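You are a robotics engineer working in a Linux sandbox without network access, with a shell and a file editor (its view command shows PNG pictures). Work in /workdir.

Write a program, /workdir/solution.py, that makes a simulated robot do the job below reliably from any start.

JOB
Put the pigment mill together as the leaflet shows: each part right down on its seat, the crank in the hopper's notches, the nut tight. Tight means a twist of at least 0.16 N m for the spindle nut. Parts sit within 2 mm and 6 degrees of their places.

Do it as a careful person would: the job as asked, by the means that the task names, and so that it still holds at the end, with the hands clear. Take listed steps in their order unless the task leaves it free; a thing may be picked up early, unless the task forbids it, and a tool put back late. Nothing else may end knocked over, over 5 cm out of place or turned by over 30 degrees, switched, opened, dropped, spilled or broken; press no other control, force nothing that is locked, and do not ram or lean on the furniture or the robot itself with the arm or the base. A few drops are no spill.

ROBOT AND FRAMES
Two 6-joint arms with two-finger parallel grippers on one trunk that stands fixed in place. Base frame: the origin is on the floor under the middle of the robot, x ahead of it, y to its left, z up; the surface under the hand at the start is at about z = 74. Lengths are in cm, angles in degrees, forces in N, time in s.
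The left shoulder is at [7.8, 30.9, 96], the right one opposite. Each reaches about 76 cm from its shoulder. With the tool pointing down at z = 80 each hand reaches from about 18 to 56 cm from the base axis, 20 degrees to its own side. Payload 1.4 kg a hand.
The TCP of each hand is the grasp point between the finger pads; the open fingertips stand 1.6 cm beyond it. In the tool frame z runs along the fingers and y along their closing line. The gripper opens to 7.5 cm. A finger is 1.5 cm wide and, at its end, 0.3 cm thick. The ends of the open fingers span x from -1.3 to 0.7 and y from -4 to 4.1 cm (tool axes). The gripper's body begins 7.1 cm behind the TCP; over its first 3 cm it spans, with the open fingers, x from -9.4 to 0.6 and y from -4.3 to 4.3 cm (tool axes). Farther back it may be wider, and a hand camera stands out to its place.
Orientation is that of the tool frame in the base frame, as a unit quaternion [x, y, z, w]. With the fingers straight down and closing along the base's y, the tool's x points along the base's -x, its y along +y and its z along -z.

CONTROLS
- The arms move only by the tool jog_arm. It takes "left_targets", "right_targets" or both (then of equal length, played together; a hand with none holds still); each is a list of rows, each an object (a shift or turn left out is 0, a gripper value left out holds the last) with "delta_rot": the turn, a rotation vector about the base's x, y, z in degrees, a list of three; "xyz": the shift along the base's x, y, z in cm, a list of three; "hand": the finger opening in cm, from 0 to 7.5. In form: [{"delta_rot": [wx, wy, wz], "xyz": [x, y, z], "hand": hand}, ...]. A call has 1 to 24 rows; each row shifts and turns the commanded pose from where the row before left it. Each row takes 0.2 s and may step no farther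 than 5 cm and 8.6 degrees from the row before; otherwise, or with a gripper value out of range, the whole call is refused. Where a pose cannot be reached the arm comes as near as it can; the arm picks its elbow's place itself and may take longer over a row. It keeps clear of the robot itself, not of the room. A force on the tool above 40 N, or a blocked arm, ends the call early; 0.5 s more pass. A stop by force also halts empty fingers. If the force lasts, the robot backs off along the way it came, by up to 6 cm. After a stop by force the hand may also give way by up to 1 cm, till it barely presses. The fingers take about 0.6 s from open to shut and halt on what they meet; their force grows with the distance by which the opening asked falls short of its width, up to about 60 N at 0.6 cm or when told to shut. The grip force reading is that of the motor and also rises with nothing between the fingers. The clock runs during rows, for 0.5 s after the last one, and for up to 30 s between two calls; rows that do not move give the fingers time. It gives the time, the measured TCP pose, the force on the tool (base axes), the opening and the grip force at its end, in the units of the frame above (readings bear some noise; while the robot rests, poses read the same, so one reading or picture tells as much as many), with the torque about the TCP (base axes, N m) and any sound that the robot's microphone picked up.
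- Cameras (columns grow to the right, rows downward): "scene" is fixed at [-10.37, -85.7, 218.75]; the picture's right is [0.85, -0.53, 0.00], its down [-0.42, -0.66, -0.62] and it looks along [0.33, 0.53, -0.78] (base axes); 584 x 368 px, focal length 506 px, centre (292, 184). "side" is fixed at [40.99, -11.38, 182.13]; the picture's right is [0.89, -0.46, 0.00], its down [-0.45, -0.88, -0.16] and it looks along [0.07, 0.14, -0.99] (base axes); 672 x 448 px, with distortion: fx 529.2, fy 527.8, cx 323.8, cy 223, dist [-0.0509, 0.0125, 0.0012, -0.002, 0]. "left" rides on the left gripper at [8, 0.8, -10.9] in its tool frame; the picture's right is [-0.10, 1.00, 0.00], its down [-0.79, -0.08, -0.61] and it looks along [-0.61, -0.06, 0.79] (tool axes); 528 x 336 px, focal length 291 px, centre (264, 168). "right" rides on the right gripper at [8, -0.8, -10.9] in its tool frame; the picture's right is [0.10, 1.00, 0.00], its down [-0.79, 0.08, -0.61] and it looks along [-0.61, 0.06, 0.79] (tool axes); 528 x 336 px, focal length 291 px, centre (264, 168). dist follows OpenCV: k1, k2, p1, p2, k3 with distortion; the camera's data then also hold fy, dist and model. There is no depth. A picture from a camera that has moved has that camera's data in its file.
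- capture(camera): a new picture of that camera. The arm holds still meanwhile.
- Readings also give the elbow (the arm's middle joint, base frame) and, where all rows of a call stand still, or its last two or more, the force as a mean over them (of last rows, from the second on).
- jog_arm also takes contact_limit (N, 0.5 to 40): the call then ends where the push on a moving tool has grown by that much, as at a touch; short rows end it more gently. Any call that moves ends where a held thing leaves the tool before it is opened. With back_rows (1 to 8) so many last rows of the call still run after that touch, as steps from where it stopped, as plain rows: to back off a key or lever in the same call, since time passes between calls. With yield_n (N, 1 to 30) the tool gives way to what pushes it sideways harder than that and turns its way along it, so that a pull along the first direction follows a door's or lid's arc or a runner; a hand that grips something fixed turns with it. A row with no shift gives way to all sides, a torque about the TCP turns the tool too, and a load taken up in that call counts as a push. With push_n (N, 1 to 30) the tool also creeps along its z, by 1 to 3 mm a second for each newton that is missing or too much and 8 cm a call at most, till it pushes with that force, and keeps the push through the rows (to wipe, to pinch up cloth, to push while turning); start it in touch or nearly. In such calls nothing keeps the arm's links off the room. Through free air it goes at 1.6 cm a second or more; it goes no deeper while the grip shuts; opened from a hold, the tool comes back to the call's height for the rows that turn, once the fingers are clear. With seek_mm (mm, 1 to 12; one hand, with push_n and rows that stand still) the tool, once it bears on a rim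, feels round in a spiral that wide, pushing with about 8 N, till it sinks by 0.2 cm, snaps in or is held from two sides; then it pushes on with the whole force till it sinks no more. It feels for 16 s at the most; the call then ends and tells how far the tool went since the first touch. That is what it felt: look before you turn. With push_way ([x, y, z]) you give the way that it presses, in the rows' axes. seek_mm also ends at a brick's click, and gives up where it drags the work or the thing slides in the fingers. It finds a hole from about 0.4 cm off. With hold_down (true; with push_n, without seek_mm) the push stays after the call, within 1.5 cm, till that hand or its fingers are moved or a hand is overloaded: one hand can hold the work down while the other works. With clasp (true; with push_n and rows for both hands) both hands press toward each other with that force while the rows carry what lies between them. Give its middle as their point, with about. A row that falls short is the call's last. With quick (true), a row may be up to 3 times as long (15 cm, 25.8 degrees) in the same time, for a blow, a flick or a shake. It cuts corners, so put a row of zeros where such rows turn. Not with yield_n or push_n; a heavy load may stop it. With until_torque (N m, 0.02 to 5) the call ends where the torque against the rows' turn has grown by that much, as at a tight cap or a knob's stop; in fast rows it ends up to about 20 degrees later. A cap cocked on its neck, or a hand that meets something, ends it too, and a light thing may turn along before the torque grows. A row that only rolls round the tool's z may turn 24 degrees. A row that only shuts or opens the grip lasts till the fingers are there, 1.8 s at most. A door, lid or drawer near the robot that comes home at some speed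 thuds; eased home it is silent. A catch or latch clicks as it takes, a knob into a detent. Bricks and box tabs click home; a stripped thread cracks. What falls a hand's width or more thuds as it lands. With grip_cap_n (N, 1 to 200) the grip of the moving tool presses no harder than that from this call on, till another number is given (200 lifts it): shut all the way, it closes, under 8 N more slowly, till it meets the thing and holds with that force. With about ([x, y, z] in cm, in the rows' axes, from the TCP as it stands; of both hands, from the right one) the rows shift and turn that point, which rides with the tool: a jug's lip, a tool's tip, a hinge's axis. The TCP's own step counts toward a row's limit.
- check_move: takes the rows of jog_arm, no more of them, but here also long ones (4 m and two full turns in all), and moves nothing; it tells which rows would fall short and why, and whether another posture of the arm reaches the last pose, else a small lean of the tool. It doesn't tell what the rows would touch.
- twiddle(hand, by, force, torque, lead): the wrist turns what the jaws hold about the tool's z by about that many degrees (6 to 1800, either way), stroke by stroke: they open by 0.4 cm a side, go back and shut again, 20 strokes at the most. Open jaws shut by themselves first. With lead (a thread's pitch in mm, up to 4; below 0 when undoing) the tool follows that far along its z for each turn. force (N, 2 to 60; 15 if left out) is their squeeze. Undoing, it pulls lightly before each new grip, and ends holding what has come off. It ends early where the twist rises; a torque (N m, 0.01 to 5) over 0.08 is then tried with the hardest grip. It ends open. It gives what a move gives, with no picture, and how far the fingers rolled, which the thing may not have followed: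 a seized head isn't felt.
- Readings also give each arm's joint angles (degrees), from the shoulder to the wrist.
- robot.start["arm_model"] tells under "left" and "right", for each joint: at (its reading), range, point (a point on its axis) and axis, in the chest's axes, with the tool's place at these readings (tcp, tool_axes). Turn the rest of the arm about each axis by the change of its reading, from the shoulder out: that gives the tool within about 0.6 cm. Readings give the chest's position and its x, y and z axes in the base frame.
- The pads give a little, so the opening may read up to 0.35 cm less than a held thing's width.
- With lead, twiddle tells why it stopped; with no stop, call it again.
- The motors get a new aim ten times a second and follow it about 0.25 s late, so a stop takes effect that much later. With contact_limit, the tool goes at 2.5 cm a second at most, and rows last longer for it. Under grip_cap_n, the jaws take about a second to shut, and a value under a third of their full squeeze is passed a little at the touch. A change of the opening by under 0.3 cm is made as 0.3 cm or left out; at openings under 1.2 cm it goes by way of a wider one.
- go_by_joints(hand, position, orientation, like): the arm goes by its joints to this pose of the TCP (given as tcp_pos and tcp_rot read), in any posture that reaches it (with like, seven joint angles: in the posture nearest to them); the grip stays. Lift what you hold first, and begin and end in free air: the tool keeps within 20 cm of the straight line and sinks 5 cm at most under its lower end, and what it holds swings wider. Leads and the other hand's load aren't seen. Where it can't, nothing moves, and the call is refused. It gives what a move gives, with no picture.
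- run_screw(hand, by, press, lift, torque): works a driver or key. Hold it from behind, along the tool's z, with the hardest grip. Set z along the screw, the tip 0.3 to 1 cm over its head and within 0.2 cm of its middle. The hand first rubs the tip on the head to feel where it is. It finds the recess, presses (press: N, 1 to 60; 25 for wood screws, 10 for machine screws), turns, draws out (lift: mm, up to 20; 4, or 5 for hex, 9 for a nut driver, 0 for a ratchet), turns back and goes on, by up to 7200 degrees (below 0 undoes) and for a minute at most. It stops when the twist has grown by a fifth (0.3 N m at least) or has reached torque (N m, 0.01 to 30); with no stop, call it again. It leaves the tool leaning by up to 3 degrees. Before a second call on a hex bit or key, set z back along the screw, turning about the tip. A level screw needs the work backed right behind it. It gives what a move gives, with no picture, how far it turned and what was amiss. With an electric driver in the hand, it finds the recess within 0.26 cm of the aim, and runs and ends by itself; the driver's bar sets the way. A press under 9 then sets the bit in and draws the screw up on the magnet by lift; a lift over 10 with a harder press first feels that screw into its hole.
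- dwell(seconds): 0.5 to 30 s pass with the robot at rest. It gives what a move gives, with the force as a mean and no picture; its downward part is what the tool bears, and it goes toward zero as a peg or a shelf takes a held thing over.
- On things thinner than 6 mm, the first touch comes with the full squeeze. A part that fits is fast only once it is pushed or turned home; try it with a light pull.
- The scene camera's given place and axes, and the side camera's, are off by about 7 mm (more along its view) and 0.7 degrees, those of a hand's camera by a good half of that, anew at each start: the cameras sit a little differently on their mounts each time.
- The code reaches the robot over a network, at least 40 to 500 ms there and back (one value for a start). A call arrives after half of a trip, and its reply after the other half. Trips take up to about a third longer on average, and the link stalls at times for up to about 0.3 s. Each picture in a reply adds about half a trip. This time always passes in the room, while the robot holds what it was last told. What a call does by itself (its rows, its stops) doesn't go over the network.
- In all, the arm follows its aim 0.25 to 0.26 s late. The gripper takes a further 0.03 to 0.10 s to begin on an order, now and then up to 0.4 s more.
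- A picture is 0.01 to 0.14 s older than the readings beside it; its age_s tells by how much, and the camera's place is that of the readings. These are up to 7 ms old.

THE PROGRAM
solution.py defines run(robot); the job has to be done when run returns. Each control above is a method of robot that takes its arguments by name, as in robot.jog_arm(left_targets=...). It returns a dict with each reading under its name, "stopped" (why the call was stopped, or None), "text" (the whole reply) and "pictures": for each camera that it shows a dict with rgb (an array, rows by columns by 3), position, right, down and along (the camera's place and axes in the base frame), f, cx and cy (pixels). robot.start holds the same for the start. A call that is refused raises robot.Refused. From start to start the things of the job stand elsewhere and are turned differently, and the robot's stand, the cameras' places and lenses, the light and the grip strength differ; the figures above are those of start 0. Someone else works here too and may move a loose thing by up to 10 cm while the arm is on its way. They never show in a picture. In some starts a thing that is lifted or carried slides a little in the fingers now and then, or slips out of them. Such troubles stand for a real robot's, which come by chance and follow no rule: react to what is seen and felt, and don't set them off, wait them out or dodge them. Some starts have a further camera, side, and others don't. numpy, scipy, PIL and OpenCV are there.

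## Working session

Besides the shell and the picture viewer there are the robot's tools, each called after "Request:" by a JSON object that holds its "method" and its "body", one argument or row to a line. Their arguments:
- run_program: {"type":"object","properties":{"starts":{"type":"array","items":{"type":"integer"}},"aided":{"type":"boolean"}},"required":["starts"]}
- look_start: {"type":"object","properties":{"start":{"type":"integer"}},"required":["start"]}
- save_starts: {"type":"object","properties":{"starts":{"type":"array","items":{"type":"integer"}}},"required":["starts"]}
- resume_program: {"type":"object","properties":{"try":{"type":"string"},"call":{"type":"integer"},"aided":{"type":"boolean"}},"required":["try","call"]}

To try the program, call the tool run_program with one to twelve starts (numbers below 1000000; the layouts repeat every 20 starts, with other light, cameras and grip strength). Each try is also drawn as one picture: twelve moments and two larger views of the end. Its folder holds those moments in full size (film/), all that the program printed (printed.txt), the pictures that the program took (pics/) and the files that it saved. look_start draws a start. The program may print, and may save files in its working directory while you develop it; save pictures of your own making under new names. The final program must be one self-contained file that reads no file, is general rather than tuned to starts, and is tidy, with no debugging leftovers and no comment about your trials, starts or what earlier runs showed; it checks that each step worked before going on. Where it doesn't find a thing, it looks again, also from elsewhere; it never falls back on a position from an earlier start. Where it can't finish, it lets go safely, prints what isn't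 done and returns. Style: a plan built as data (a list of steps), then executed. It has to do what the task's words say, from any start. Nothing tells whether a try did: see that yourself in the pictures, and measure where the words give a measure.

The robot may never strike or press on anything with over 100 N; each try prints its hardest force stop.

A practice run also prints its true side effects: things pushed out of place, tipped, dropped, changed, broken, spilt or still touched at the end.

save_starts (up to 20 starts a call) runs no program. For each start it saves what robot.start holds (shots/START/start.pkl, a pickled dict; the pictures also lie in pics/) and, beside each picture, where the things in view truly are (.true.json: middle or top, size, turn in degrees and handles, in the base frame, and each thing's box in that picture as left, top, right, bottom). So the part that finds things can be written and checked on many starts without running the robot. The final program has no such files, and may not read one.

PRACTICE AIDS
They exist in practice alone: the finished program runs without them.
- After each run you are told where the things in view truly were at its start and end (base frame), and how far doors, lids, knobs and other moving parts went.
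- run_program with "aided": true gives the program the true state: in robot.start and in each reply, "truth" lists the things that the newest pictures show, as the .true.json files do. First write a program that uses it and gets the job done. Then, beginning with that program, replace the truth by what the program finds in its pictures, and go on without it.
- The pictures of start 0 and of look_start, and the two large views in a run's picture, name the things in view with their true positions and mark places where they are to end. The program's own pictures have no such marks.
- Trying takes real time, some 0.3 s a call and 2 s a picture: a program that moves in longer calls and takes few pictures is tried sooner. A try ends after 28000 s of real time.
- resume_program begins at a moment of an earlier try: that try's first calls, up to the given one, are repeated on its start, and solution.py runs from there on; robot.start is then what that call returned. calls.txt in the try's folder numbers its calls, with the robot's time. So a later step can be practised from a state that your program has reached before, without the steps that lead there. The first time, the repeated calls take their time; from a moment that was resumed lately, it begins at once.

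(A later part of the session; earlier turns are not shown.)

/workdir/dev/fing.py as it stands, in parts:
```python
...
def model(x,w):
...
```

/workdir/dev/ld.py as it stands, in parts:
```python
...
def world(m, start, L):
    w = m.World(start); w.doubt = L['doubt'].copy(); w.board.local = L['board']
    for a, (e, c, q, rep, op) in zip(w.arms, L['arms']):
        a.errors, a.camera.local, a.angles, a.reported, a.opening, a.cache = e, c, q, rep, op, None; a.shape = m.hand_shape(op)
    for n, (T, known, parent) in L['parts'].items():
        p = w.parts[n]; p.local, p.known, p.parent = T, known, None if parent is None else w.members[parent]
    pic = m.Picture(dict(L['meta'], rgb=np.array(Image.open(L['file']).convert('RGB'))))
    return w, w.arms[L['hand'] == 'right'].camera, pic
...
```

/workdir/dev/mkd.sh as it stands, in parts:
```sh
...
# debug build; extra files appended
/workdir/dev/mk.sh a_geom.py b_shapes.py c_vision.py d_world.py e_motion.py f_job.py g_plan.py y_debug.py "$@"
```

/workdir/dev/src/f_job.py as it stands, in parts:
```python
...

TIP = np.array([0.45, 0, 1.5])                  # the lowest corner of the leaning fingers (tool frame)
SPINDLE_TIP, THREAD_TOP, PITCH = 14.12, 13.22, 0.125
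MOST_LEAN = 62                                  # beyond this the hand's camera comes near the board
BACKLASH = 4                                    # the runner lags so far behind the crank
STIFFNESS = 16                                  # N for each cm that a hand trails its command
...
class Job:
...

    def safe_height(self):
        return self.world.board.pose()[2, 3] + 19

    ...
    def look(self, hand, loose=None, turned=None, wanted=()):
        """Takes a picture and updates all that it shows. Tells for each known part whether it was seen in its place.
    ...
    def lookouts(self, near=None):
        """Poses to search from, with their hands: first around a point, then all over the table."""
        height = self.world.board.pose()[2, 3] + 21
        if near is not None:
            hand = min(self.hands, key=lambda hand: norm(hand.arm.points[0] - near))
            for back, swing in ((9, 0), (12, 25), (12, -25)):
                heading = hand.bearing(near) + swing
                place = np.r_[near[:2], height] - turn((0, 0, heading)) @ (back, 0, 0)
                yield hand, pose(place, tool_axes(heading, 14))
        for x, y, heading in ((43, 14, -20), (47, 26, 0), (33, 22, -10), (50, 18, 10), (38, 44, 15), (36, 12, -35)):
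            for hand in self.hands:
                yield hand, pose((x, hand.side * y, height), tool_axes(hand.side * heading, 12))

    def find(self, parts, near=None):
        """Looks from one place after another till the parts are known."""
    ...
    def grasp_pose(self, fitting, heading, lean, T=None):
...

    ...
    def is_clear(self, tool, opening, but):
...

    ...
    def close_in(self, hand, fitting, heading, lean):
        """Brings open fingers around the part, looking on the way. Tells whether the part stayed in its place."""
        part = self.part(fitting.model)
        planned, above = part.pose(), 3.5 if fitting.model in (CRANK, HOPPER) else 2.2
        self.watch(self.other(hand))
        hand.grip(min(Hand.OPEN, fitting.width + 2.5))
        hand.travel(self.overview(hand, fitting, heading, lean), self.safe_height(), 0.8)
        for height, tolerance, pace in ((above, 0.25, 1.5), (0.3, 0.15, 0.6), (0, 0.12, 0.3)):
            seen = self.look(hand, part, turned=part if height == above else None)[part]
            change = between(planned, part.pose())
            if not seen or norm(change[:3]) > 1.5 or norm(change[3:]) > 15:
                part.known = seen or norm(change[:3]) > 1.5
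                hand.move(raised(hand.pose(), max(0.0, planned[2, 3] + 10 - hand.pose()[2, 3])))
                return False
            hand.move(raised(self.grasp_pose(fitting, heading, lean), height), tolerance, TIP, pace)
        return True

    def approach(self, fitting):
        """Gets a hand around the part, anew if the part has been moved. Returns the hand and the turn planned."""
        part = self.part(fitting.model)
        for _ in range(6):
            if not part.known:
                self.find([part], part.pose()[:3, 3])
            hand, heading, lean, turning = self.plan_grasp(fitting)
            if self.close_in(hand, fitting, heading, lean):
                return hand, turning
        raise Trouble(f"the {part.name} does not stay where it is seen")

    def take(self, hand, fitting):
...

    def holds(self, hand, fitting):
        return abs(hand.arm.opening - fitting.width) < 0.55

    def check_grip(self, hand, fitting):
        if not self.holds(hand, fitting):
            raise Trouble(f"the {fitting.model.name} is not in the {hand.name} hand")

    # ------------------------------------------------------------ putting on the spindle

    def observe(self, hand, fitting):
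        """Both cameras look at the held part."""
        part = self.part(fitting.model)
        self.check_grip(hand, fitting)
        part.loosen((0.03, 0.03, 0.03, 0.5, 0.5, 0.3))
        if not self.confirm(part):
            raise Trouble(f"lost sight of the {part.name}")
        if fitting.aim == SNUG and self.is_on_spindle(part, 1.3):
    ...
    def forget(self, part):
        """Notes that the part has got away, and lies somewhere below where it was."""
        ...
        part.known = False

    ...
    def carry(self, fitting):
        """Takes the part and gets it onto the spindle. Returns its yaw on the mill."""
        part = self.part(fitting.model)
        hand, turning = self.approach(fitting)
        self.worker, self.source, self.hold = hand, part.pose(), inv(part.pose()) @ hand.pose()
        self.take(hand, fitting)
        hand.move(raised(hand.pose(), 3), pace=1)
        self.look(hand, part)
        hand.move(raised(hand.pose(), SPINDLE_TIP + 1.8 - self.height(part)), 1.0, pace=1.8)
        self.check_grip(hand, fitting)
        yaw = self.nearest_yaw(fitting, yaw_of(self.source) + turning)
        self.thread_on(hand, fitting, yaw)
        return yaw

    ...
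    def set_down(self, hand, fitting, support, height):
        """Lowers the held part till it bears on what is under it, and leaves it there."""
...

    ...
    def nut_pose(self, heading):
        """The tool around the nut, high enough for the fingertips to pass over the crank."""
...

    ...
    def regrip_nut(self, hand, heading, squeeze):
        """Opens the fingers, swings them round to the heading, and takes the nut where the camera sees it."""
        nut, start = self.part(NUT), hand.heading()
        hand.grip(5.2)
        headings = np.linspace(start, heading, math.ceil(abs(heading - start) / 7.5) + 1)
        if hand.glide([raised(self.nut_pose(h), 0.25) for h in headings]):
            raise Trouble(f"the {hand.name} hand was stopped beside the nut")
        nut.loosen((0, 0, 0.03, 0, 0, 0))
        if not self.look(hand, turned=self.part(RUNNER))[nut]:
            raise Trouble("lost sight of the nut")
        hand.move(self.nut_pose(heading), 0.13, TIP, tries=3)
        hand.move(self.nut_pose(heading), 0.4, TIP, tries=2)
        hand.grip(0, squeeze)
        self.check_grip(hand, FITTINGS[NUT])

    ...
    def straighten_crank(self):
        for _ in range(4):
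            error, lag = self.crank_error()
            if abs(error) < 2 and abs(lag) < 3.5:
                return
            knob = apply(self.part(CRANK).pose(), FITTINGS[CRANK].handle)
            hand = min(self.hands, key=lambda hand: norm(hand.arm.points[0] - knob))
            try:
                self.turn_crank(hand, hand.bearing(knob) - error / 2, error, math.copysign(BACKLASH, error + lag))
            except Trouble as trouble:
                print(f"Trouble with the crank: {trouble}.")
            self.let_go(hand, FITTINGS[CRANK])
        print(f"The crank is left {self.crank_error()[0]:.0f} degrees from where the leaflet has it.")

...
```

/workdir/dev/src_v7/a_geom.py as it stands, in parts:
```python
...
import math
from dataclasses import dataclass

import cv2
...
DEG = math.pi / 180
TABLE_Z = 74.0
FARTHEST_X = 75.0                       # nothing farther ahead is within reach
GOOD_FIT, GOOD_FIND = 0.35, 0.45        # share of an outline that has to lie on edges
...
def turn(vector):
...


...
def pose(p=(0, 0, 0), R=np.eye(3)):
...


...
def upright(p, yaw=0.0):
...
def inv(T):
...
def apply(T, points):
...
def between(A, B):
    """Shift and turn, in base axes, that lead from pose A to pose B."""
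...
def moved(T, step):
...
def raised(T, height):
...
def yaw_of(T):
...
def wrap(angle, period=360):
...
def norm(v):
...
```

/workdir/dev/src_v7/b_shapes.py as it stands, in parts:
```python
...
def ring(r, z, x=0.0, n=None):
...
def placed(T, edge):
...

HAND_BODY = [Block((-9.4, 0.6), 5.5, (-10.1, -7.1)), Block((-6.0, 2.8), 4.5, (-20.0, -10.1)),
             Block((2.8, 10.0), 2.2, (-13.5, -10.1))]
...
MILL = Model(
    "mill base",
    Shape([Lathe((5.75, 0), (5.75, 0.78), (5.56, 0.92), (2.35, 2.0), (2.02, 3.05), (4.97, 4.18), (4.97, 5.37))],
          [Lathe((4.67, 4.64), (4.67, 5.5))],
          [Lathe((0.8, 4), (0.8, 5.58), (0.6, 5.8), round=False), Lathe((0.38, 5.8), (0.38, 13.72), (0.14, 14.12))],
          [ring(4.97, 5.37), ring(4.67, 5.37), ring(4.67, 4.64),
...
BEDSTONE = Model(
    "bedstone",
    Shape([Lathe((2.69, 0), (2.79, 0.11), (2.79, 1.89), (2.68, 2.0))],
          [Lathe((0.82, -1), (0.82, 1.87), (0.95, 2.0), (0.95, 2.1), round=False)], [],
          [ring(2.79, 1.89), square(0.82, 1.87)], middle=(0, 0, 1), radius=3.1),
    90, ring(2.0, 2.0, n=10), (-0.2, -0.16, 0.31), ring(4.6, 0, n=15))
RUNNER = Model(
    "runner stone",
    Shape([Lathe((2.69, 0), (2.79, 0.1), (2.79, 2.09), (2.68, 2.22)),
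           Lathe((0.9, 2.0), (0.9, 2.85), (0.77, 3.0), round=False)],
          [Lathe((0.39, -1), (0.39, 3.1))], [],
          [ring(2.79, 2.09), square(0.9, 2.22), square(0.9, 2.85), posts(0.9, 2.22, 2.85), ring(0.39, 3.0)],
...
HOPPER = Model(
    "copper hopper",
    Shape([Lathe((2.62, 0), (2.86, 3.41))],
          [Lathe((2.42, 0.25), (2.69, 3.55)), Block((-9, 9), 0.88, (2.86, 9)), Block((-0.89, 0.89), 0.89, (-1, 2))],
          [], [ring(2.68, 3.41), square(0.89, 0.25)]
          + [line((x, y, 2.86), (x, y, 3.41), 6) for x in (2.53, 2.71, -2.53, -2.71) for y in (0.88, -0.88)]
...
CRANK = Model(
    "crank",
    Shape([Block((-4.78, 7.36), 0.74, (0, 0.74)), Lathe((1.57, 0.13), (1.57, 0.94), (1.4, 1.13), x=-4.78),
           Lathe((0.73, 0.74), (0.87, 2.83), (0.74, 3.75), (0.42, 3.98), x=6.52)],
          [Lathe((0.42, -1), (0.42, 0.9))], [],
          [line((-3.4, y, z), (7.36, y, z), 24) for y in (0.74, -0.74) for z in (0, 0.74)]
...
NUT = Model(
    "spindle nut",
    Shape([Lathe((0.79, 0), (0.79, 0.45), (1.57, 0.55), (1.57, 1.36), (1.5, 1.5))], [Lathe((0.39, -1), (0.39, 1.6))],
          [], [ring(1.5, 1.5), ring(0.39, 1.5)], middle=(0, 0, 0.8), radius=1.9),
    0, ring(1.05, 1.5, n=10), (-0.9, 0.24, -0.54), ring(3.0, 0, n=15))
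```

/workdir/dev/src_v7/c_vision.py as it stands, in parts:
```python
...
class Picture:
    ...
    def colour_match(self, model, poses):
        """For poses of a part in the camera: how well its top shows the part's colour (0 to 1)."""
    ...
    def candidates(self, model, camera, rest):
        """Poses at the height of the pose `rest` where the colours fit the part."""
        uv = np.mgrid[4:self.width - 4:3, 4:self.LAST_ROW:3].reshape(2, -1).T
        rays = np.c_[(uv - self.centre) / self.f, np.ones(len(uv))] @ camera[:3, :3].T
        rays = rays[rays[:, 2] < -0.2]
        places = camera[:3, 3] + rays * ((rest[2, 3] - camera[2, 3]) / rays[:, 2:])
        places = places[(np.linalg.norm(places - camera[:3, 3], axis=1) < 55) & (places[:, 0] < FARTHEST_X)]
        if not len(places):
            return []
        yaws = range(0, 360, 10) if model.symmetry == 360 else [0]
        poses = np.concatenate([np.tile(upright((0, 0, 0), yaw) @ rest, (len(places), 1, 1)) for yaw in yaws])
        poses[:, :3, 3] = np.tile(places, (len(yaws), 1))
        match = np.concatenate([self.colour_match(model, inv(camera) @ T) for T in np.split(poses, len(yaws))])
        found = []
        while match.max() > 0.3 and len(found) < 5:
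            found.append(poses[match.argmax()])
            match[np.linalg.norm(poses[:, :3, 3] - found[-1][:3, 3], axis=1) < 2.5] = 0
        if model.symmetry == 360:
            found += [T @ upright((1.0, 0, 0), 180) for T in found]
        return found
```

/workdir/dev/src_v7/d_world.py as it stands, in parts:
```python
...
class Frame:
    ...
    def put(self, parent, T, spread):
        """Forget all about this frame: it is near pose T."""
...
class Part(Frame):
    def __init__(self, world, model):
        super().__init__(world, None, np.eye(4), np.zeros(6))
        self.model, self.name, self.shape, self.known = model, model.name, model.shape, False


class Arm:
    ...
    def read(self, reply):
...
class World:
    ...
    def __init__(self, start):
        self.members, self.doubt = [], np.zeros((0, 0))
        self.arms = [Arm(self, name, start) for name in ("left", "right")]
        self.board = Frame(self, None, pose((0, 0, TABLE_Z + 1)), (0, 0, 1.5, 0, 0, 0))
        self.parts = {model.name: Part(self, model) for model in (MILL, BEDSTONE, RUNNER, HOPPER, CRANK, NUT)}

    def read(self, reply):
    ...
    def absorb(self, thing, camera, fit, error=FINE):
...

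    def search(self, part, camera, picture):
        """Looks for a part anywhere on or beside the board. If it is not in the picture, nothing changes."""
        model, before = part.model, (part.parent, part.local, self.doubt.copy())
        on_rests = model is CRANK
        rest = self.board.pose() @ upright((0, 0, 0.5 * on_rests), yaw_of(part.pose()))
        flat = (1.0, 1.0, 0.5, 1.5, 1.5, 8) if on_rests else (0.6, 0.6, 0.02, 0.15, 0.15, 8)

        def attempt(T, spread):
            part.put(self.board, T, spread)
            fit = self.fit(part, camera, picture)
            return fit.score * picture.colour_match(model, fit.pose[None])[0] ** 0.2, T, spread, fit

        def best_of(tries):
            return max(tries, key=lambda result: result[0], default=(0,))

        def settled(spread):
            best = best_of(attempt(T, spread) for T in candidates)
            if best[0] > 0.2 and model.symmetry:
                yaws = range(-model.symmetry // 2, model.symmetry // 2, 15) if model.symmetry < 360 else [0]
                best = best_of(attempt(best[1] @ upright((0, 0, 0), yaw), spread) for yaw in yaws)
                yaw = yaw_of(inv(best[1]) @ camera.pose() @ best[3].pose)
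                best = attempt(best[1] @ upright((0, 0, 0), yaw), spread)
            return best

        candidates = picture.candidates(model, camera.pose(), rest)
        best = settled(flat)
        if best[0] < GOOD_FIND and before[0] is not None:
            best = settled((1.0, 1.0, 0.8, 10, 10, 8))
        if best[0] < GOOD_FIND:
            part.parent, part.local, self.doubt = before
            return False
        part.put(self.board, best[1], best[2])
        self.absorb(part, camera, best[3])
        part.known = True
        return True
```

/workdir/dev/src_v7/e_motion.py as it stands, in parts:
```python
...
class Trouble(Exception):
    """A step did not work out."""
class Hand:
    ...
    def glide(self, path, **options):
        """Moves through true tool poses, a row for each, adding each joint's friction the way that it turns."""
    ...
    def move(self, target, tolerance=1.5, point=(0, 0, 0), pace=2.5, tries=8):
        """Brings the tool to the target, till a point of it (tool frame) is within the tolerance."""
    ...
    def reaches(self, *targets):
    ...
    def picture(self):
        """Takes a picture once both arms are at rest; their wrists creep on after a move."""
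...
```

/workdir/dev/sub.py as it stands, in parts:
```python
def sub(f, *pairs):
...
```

View /workdir/z.png

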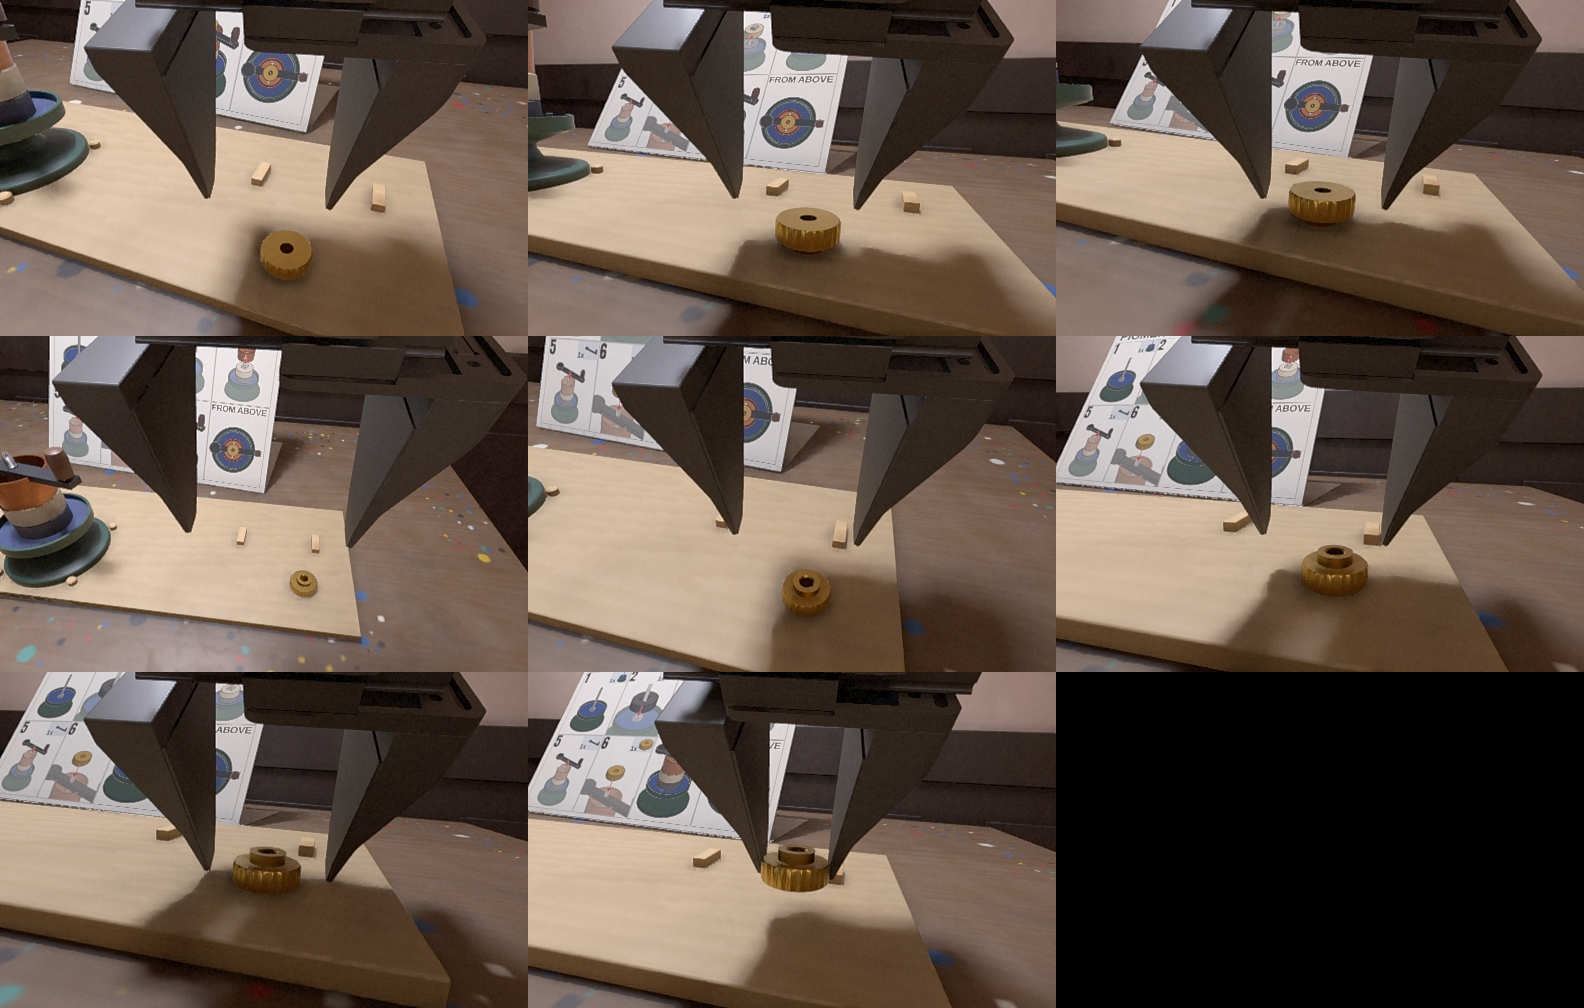

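```bash
cd /workdir/dev; cp -r src src_v8; cat emb.py; python3 - <<'E'
from sub import sub
sub('a_geom.py',("from dataclasses import dataclass\n","from dataclasses import dataclass, replace\n"),
("TABLE_Z = 74.0\n","TABLE_Z, BOARD_THICKNESS = 74.0, 1.3\n"))
sub('b_shapes.py',
('''HAND_BODY = [''','''class Toppled(Shape):
    """A shape that lies on its top or on its side. Its frame stays upright, on the surface under it."""

    def __init__(self, shape, rest):
        self.shape, self.rest, self.middle, self.radius = shape, rest, apply(rest, shape.middle), shape.radius

    def holds(self, P, grow):
        return self.shape.holds(apply(inv(self.rest), P), grow)

    def outline(self, eye):
        return placed(self.rest, self.shape.outline(apply(inv(self.rest), eye)))


HAND_BODY = ['''),
('''          [], [ring(1.5, 1.5), ring(0.39, 1.5)], middle=(0, 0, 0.8), radius=1.9),
    0, ring(1.05, 1.5, n=10), (-0.9, 0.24, -0.54), ring(3.0, 0, n=15))
''','''          [], [ring(1.5, 1.5), ring(0.39, 1.5), ring(1.57, 0.55), ring(0.79, 0.45), ring(0.79, 0), ring(0.39, 0)],
          middle=(0, 0, 0.8), radius=1.9),
    0, ring(1.05, 1.5, n=10), (-0.9, 0.24, -0.54), ring(3.0, 0, n=15))

# A nut that has fallen may lie upside down, or on its rim with its top toward -x.
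FLIPPED_NUT = replace(NUT, shape=Toppled(NUT.shape, pose((0, 0, 1.5), turn((0, 180, 0)))), spots=ring(1.2, 1, n=10))
NUT_ON_RIM = replace(NUT, shape=Toppled(NUT.shape, pose((1, 0, 1.57), turn((0, -90, 0)))), symmetry=360,
                     spots=placed(pose((0, 0, 1.57), turn((0, 90, 0))), ring(1.1, 0, n=10)))
'''))
sub('c_vision.py',
("yaws = range(0, 360, 10) if model.symmetry == 360 else [0]","yaws = range(0, 360, 10) if model is CRANK else [0]"),
("        if model.symmetry == 360:\n            found +=","        if model is CRANK:\n            found +="))
s=open('src/d_world.py').read()
a=s.index("    def search(self, part, camera, picture):")
s=s[:a]+'''    def search(self, part, camera, picture):
        """Looks for a part anywhere on or beside the board. If it is not in the picture, nothing changes."""
        before, upright_model = (part.model, part.parent, part.local, self.doubt.copy()), part.models[0]
        flat = (1.0, 1.0, 0.5, 1.5, 1.5, 8) if upright_model is CRANK else (0.6, 0.6, 0.02, 0.15, 0.15, 8)
        strayed, last_yaw = part.parent is not None, yaw_of(part.pose())

        def attempt(model, T, spread):
            part.model = model
            part.put(self.board, T, spread)
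            fit = self.fit(part, camera, picture)
            return Find(fit.score * picture.colour_match(model, fit.pose[None])[0] ** 0.2, model, T, spread, fit)

        def best_of(finds):
            return max(finds, key=lambda find: find.score, default=Find(0))

        def scan(model, level, spread):
            rest = self.board.pose() @ upright((0, 0, level), last_yaw)
            best = best_of(attempt(model, T, spread) for T in picture.candidates(model, camera.pose(), rest))
            if best.score > 0.1 and model.symmetry:
                yaws = [0] if model is CRANK else range(-model.symmetry // 2, model.symmetry // 2, 15)
                best = best_of(attempt(model, best.pose @ upright((0, 0, 0), yaw), spread) for yaw in yaws)
                yaw = yaw_of(inv(best.pose) @ camera.pose() @ best.fit.pose)
                best = attempt(model, best.pose @ upright((0, 0, 0), yaw), spread)
            return best

        best = best_of(scan(model, 0.5 * (model is CRANK), flat) for model in (part.models if strayed else [part.model]))
        if strayed:
            beside = best_of(scan(model, -BOARD_THICKNESS, flat) for model in part.models)
            best = beside if beside.score > best.score + 0.04 else best
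        if strayed and best.score < GOOD_FIND:
            best = scan(upright_model, 0, (1.0, 1.0, 0.8, 10, 10, 8))
        if best.score < GOOD_FIND:
            part.model, part.parent, part.local, self.doubt = before
            return False
        part.model, part.known = best.model, True
        part.put(self.board, best.pose, best.spread)
        self.absorb(part, camera, best.fit)
        return True
'''
open('src/d_world.py','w').write(s)
sub('d_world.py',
('''    def __init__(self, world, model):
        super().__init__(world, None, np.eye(4), np.zeros(6))
        self.model, self.name, self.shape, self.known = model, model.name, model.shape, False
''','''    """Has a model for each way that it can lie, the upright one first."""

    def __init__(self, world, *models):
        super().__init__(world, None, np.eye(4), np.zeros(6))
        self.models, self.model, self.name, self.known = models, models[0], models[0].name, False

    @property
    def shape(self):
        return self.model.shape


@dataclass
class Find:
    """A place where a part may be, and how well the picture bears that out."""
    score: float
    model: Model = None
    pose: np.ndarray = None
    spread: tuple = None
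    fit: Fit = None
'''),
('''        self.parts = {model.name: Part(self, model) for model in (MILL, BEDSTONE, RUNNER, HOPPER, CRANK, NUT)}
''','''        self.parts = {model.name: Part(self, model) for model in (MILL, BEDSTONE, RUNNER, HOPPER, CRANK)}
        self.parts[NUT.name] = Part(self, NUT, FLIPPED_NUT, NUT_ON_RIM)
'''))
sub('f_job.py',
('''            change = between(planned, part.pose())
            if not seen or norm(change[:3]) > 1.5 or norm(change[3:]) > 15:
                part.known = seen or norm(change[:3]) > 1.5
''','''            change = between(planned, part.pose())
            elsewhere = norm(change[:3]) > 1.5 or norm(change[3:]) > 15 or part.model is not fitting.model
            if elsewhere or not seen:
                part.known = elsewhere
'''),
('''        """Gets a hand around the part, anew if the part has been moved. Returns the hand and the turn planned."""
        part = self.part(fitting.model)
        for _ in range(6):
            if not part.known:
                self.find([part], part.pose()[:3, 3])
''','''        """Gets a hand around the upright part, anew if it has been moved. Returns the hand and the turn planned."""
        part = self.part(fitting.model)
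        for _ in range(9):
            if not part.known:
                self.find([part], part.pose()[:3, 3])
            if part.model is not fitting.model:
                self.roll_over(replace(fitting, model=part.model, handle=ROLL_HANDLES[part.model]))
                continue
'''),
('''    def holds(self, hand, fitting):
''','''    def lift(self, hand, fitting):
        """Takes the part off the board, noting where it lay."""
        part = self.part(fitting.model)
        self.worker, self.source, self.hold = hand, part.pose(), inv(part.pose()) @ hand.pose()
        self.take(hand, fitting)
        hand.move(raised(hand.pose(), 3), pace=1)
        self.look(hand, part)

    def holds(self, hand, fitting):
'''),
('''        self.worker, self.source, self.hold = hand, part.pose(), inv(part.pose()) @ hand.pose()
        self.take(hand, fitting)
        hand.move(raised(hand.pose(), 3), pace=1)
        self.look(hand, part)
        hand.move(raised(hand.pose(), SPINDLE_TIP''','''        self.lift(hand, fitting)
        hand.move(raised(hand.pose(), SPINDLE_TIP'''),
('''    # ------------------------------------------------------------ putting on the spindle
''','''    # ------------------------------------------------------------ righting a toppled part

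    def plan_roll(self, fitting):
        """The hand, and its headings for taking the part and for setting it down; the latter runs across the table."""
        part = self.part(fitting.model)
        place, yaw = part.pose()[:3, 3], yaw_of(part.pose())

        def fits(hand, heading, leans):
            grasps = [raised(self.grasp_pose(fitting, heading, lean), z) for lean in leans for z in (0, 4)]
            return hand.reaches(*grasps) and all(self.is_clear(T, fitting.width + 2, part) for T in grasps)

        across = sorted(range(-120, 121, 10), key=lambda heading: abs(abs(heading) - 80))
        for reverse, hand in itertools.product((0, 180), self.by_distance(place)):
            for last in (heading for heading in across if fits(hand, heading, ROLL)):
                first = wrap(yaw + reverse) if part.model.symmetry else last
                if abs(first - last) < 120 and fits(hand, first, ROLL[:1]):
                    return hand, first, last
        raise Trouble(f"no way to turn the {part.name} over")

    def roll_over(self, fitting):
        """Takes the part with the fingers leaning forward, and sets it down a quarter turn on."""
        part = self.part(fitting.model)
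        hand, first, last = self.plan_roll(fitting)
        if self.close_in(hand, fitting, first, ROLL[0]):
            self.lift(hand, fitting)
            for lean, height in ((ROLL[0], 4), (ROLL[1], 4), (ROLL[1], 2)):
                hand.move(raised(self.grasp_pose(fitting, last, lean, self.source), height), 0.4, TIP, pace=1.5)
            self.set_down(hand, fitting, self.world.board, self.height(part) - 4)
            self.forget(part)

    # ------------------------------------------------------------ putting on the spindle
'''),
('''    def safe_height(self):
''','''    def by_distance(self, point):
        """The hands, first the one whose shoulder is nearer to the point."""
        return sorted(self.hands, key=lambda hand: norm(hand.arm.points[0] - point))

    def safe_height(self):
'''),
("hand = min(self.hands, key=lambda hand: norm(hand.arm.points[0] - near))","hand = self.by_distance(near)[0]"),
("hand = min(self.hands, key=lambda hand: norm(hand.arm.points[0] - knob))","hand = self.by_distance(knob)[0]"),
('''
TIP = np.array''','''ROLL_HANDLES = {FLIPPED_NUT: (0, 0, 0.4), NUT_ON_RIM: (0, 0, 1.35)}

TIP = np.array'''),
('''BACKLASH = 4 ''','''ROLL = (50, -34)                                # the leans between which a toppled part is rolled over
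BACKLASH = 4 '''),
('''        headings = np.linspace(start, heading, math.ceil(abs(heading - start) / 7.5) + 1)
        if hand.glide([raised(self.nut_pose(h), 0.25) for h in headings]):
''','''        headings = np.linspace(start, heading, math.ceil(abs(heading - start) / 7.5) + 1)
        path = [raised(self.nut_pose(h), 0.9) for h in (start, *headings)]
        if hand.glide(path + [raised(self.nut_pose(heading), 0.25)]):
'''),
('''"""Opens the fingers, swings them round to the heading, and takes the nut where the camera sees it."""''',
'''"""Swings the open fingers over the crank to the heading, and takes the nut where the camera sees it."""'''))
E
./mkd.sh;  awk 'length>120{print FILENAME": "FNR": "length}' src/[a-g]_*.py; cat replay.py | head -60
```

```text
import sys,pickle,base64,zlib,numpy as np
st=pickle.load(open(sys.argv[1],'rb'))
s=st['start']; s['pictures']={k:{**v} for k,v in s['pictures'].items() if k in('left','right')}
for v in s['pictures'].values(): v['rgb']=np.zeros_like(v['rgb'])
open('/workdir/dev/src/y_state.py','w').write("import base64, zlib\nSTATE = zlib.decompress(base64.b64decode(%r))\n"%base64.b64encode(zlib.compress(pickle.dumps(st))).decode())
1850 solution.py
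src/d_world.py: 327: 121
"""replay.py RUN... : replays a logged run through its own solution.py, and saves the world after each look."""
import sys, os, pickle, glob, importlib.util, tempfile, numpy as np
from PIL import Image
def pics(s, r):
    r = dict(r); P = {}
    for c, v in r.get('pictures', {}).items():
        s.file = s.files.pop(0); assert s.file.endswith(c + '.png'), (s.file, c)
        P[c] = dict(v, rgb=np.array(Image.open(s.file).convert('RGB')))
    r['pictures'] = P
    return r
class Done(BaseException): pass
class Fake:
    class Refused(Exception): pass
    def __init__(s, d):
        s.d = d; s.start, s.L = pickle.load(open(d + '/log.pkl', 'rb')); s.i = 0
        s.files = sorted([f for f in glob.glob(d + '/pics/*.png') if '/000_' not in f], key=lambda f: int(f.split('/')[-1].split('_')[0]))
    def __getattr__(s, name):
        def call(**kw):
            if s.i >= len(s.L): raise Done
            n, k, r = s.L[s.i]; s.i += 1
            assert n == name, (s.i, n, name)
            return pics(s, r)
        return call
def main(d):
    os.chdir(tempfile.mkdtemp())
    spec = importlib.util.spec_from_file_location('sol', d + '/solution.py'); m = importlib.util.module_from_spec(spec); sys.modules['sol'] = m; spec.loader.exec_module(m)
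    m.DBG['snap'] = False
    robot = Fake(d); out = []
    @m.after(m.Job, 'look')
    def _(job, r, hand, *a, **k):
        w = job.world
        out.append(dict(n=m.DBG['n'] - 1, call=robot.i, file=robot.file, hand=hand.name, tag=sys._getframe(2).f_code.co_name + '/' + sys._getframe(3).f_code.co_name + '/' + sys._getframe(4).f_code.co_name, doubt=w.doubt.copy(), board=w.board.local.copy(), truth=m.DBG['truth'],
                        meta=robot.L[robot.i - 1][2]['pictures'][hand.name],
                        arms=[(a.errors.copy(), a.camera.local.copy(), a.angles.copy(), a.reported.copy(), a.opening) for a in w.arms],
                        parts={n: (p.local.copy(), p.known, w.members.index(p.parent) if p.parent else None) for n, p in w.parts.items()}))
        if w.parts['spindle nut'].parent is w.parts['mill base']: raise Done
    try: m.plain_run(m.Spy(robot))
    except Done: pass
    pickle.dump(out, open(d + '/looks.pkl', 'wb')); print(d, len(out), robot.i, len(robot.L))
if __name__ == '__main__':
    for r in sys.argv[1:]:
        for d in sorted(glob.glob('/workdir/runs/' + r)):
            try: main(d)
            except AssertionError as e: print(d, 'diverged', e)
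```

```bash
cd /workdir/dev; ls; ls src; wc -l src/*.py; cat mk.sh mkd.sh; ls ../runs | tail -30
```

```text
a.txt
a2.py
b.txt
b1.py
c1.py
c2.py
cal0.py
cal1.py
cal2.py
cams0.pkl
cams1.pkl
cams3.pkl
camsall.pkl
colors.py
crop.py
dims.json
dims.py
dims2.json
drops.py
e1.py
e2.py
e3.py
e4.py
emb.py
events.py
fing.py
fitall.py
fr.py
h1.py
h2.py
h3.py
h4.py
k1.py
k2.py
k3.py
k4.py
kcal.py
kin.py
ld.py
lg.py
lib0.py
load.py
mk.sh
mkd.sh
mont.py
mv.py
p1.py
r1.log
r2.log
replay.py
rz.py
shadow.py
shapes0.py
show.py
show2.py
shrep.py
slips.py
src
src_v1
src_v2
src_v3
src_v4
src_v5
src_v6
src_v7
src_v8
sub.py
t1.py
t2.py
t3.py
t4.py
u1.py
var
vis0.py
win.py
y1.py
y2.py
y3.py
y4.py
y5.py
y6.py
y7.py
y8.py
ya.pkl
yb.pkl
yw.py
zoom.py
a_geom.py
b_shapes.py
c_vision.py
d_world.py
e_motion.py
f_job.py
g_plan.py
y_debug.py
y_state.py
z_exp.py
z_stress.py
z_yaw.py
   105 src/a_geom.py
   236 src/b_shapes.py
   170 src/c_vision.py
   339 src/d_world.py
   104 src/e_motion.py
   656 src/f_job.py
    28 src/g_plan.py
   212 src/y_debug.py
     2 src/y_state.py
    40 src/z_exp.py
    45 src/z_stress.py
    25 src/z_yaw.py
  1962 total
#!/bin/bash
# usage: mk.sh files...  -> solution.py
cd /workdir/dev/src; cat "$@" > /workdir/solution.py; cd /workdir; python3 -m py_compile solution.py && wc -l solution.py
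#!/bin/bash
# debug build; extra files appended
/workdir/dev/mk.sh a_geom.py b_shapes.py c_vision.py d_world.py e_motion.py f_job.py g_plan.py y_debug.py "$@"
021_start106
021_start107
021_start108
021_start109
021_start110
021_start111
022_start112
022_start113
022_start114
022_start115
022_start116
022_start117
022_start118
022_start119
022_start120
022_start121
022_start122
022_start123
023_start113
023_start118
023_start120
023_start121
023_start123
023_start62
023_start63
023_start64
023_start65
023_start66
023_start67
023_start68
```

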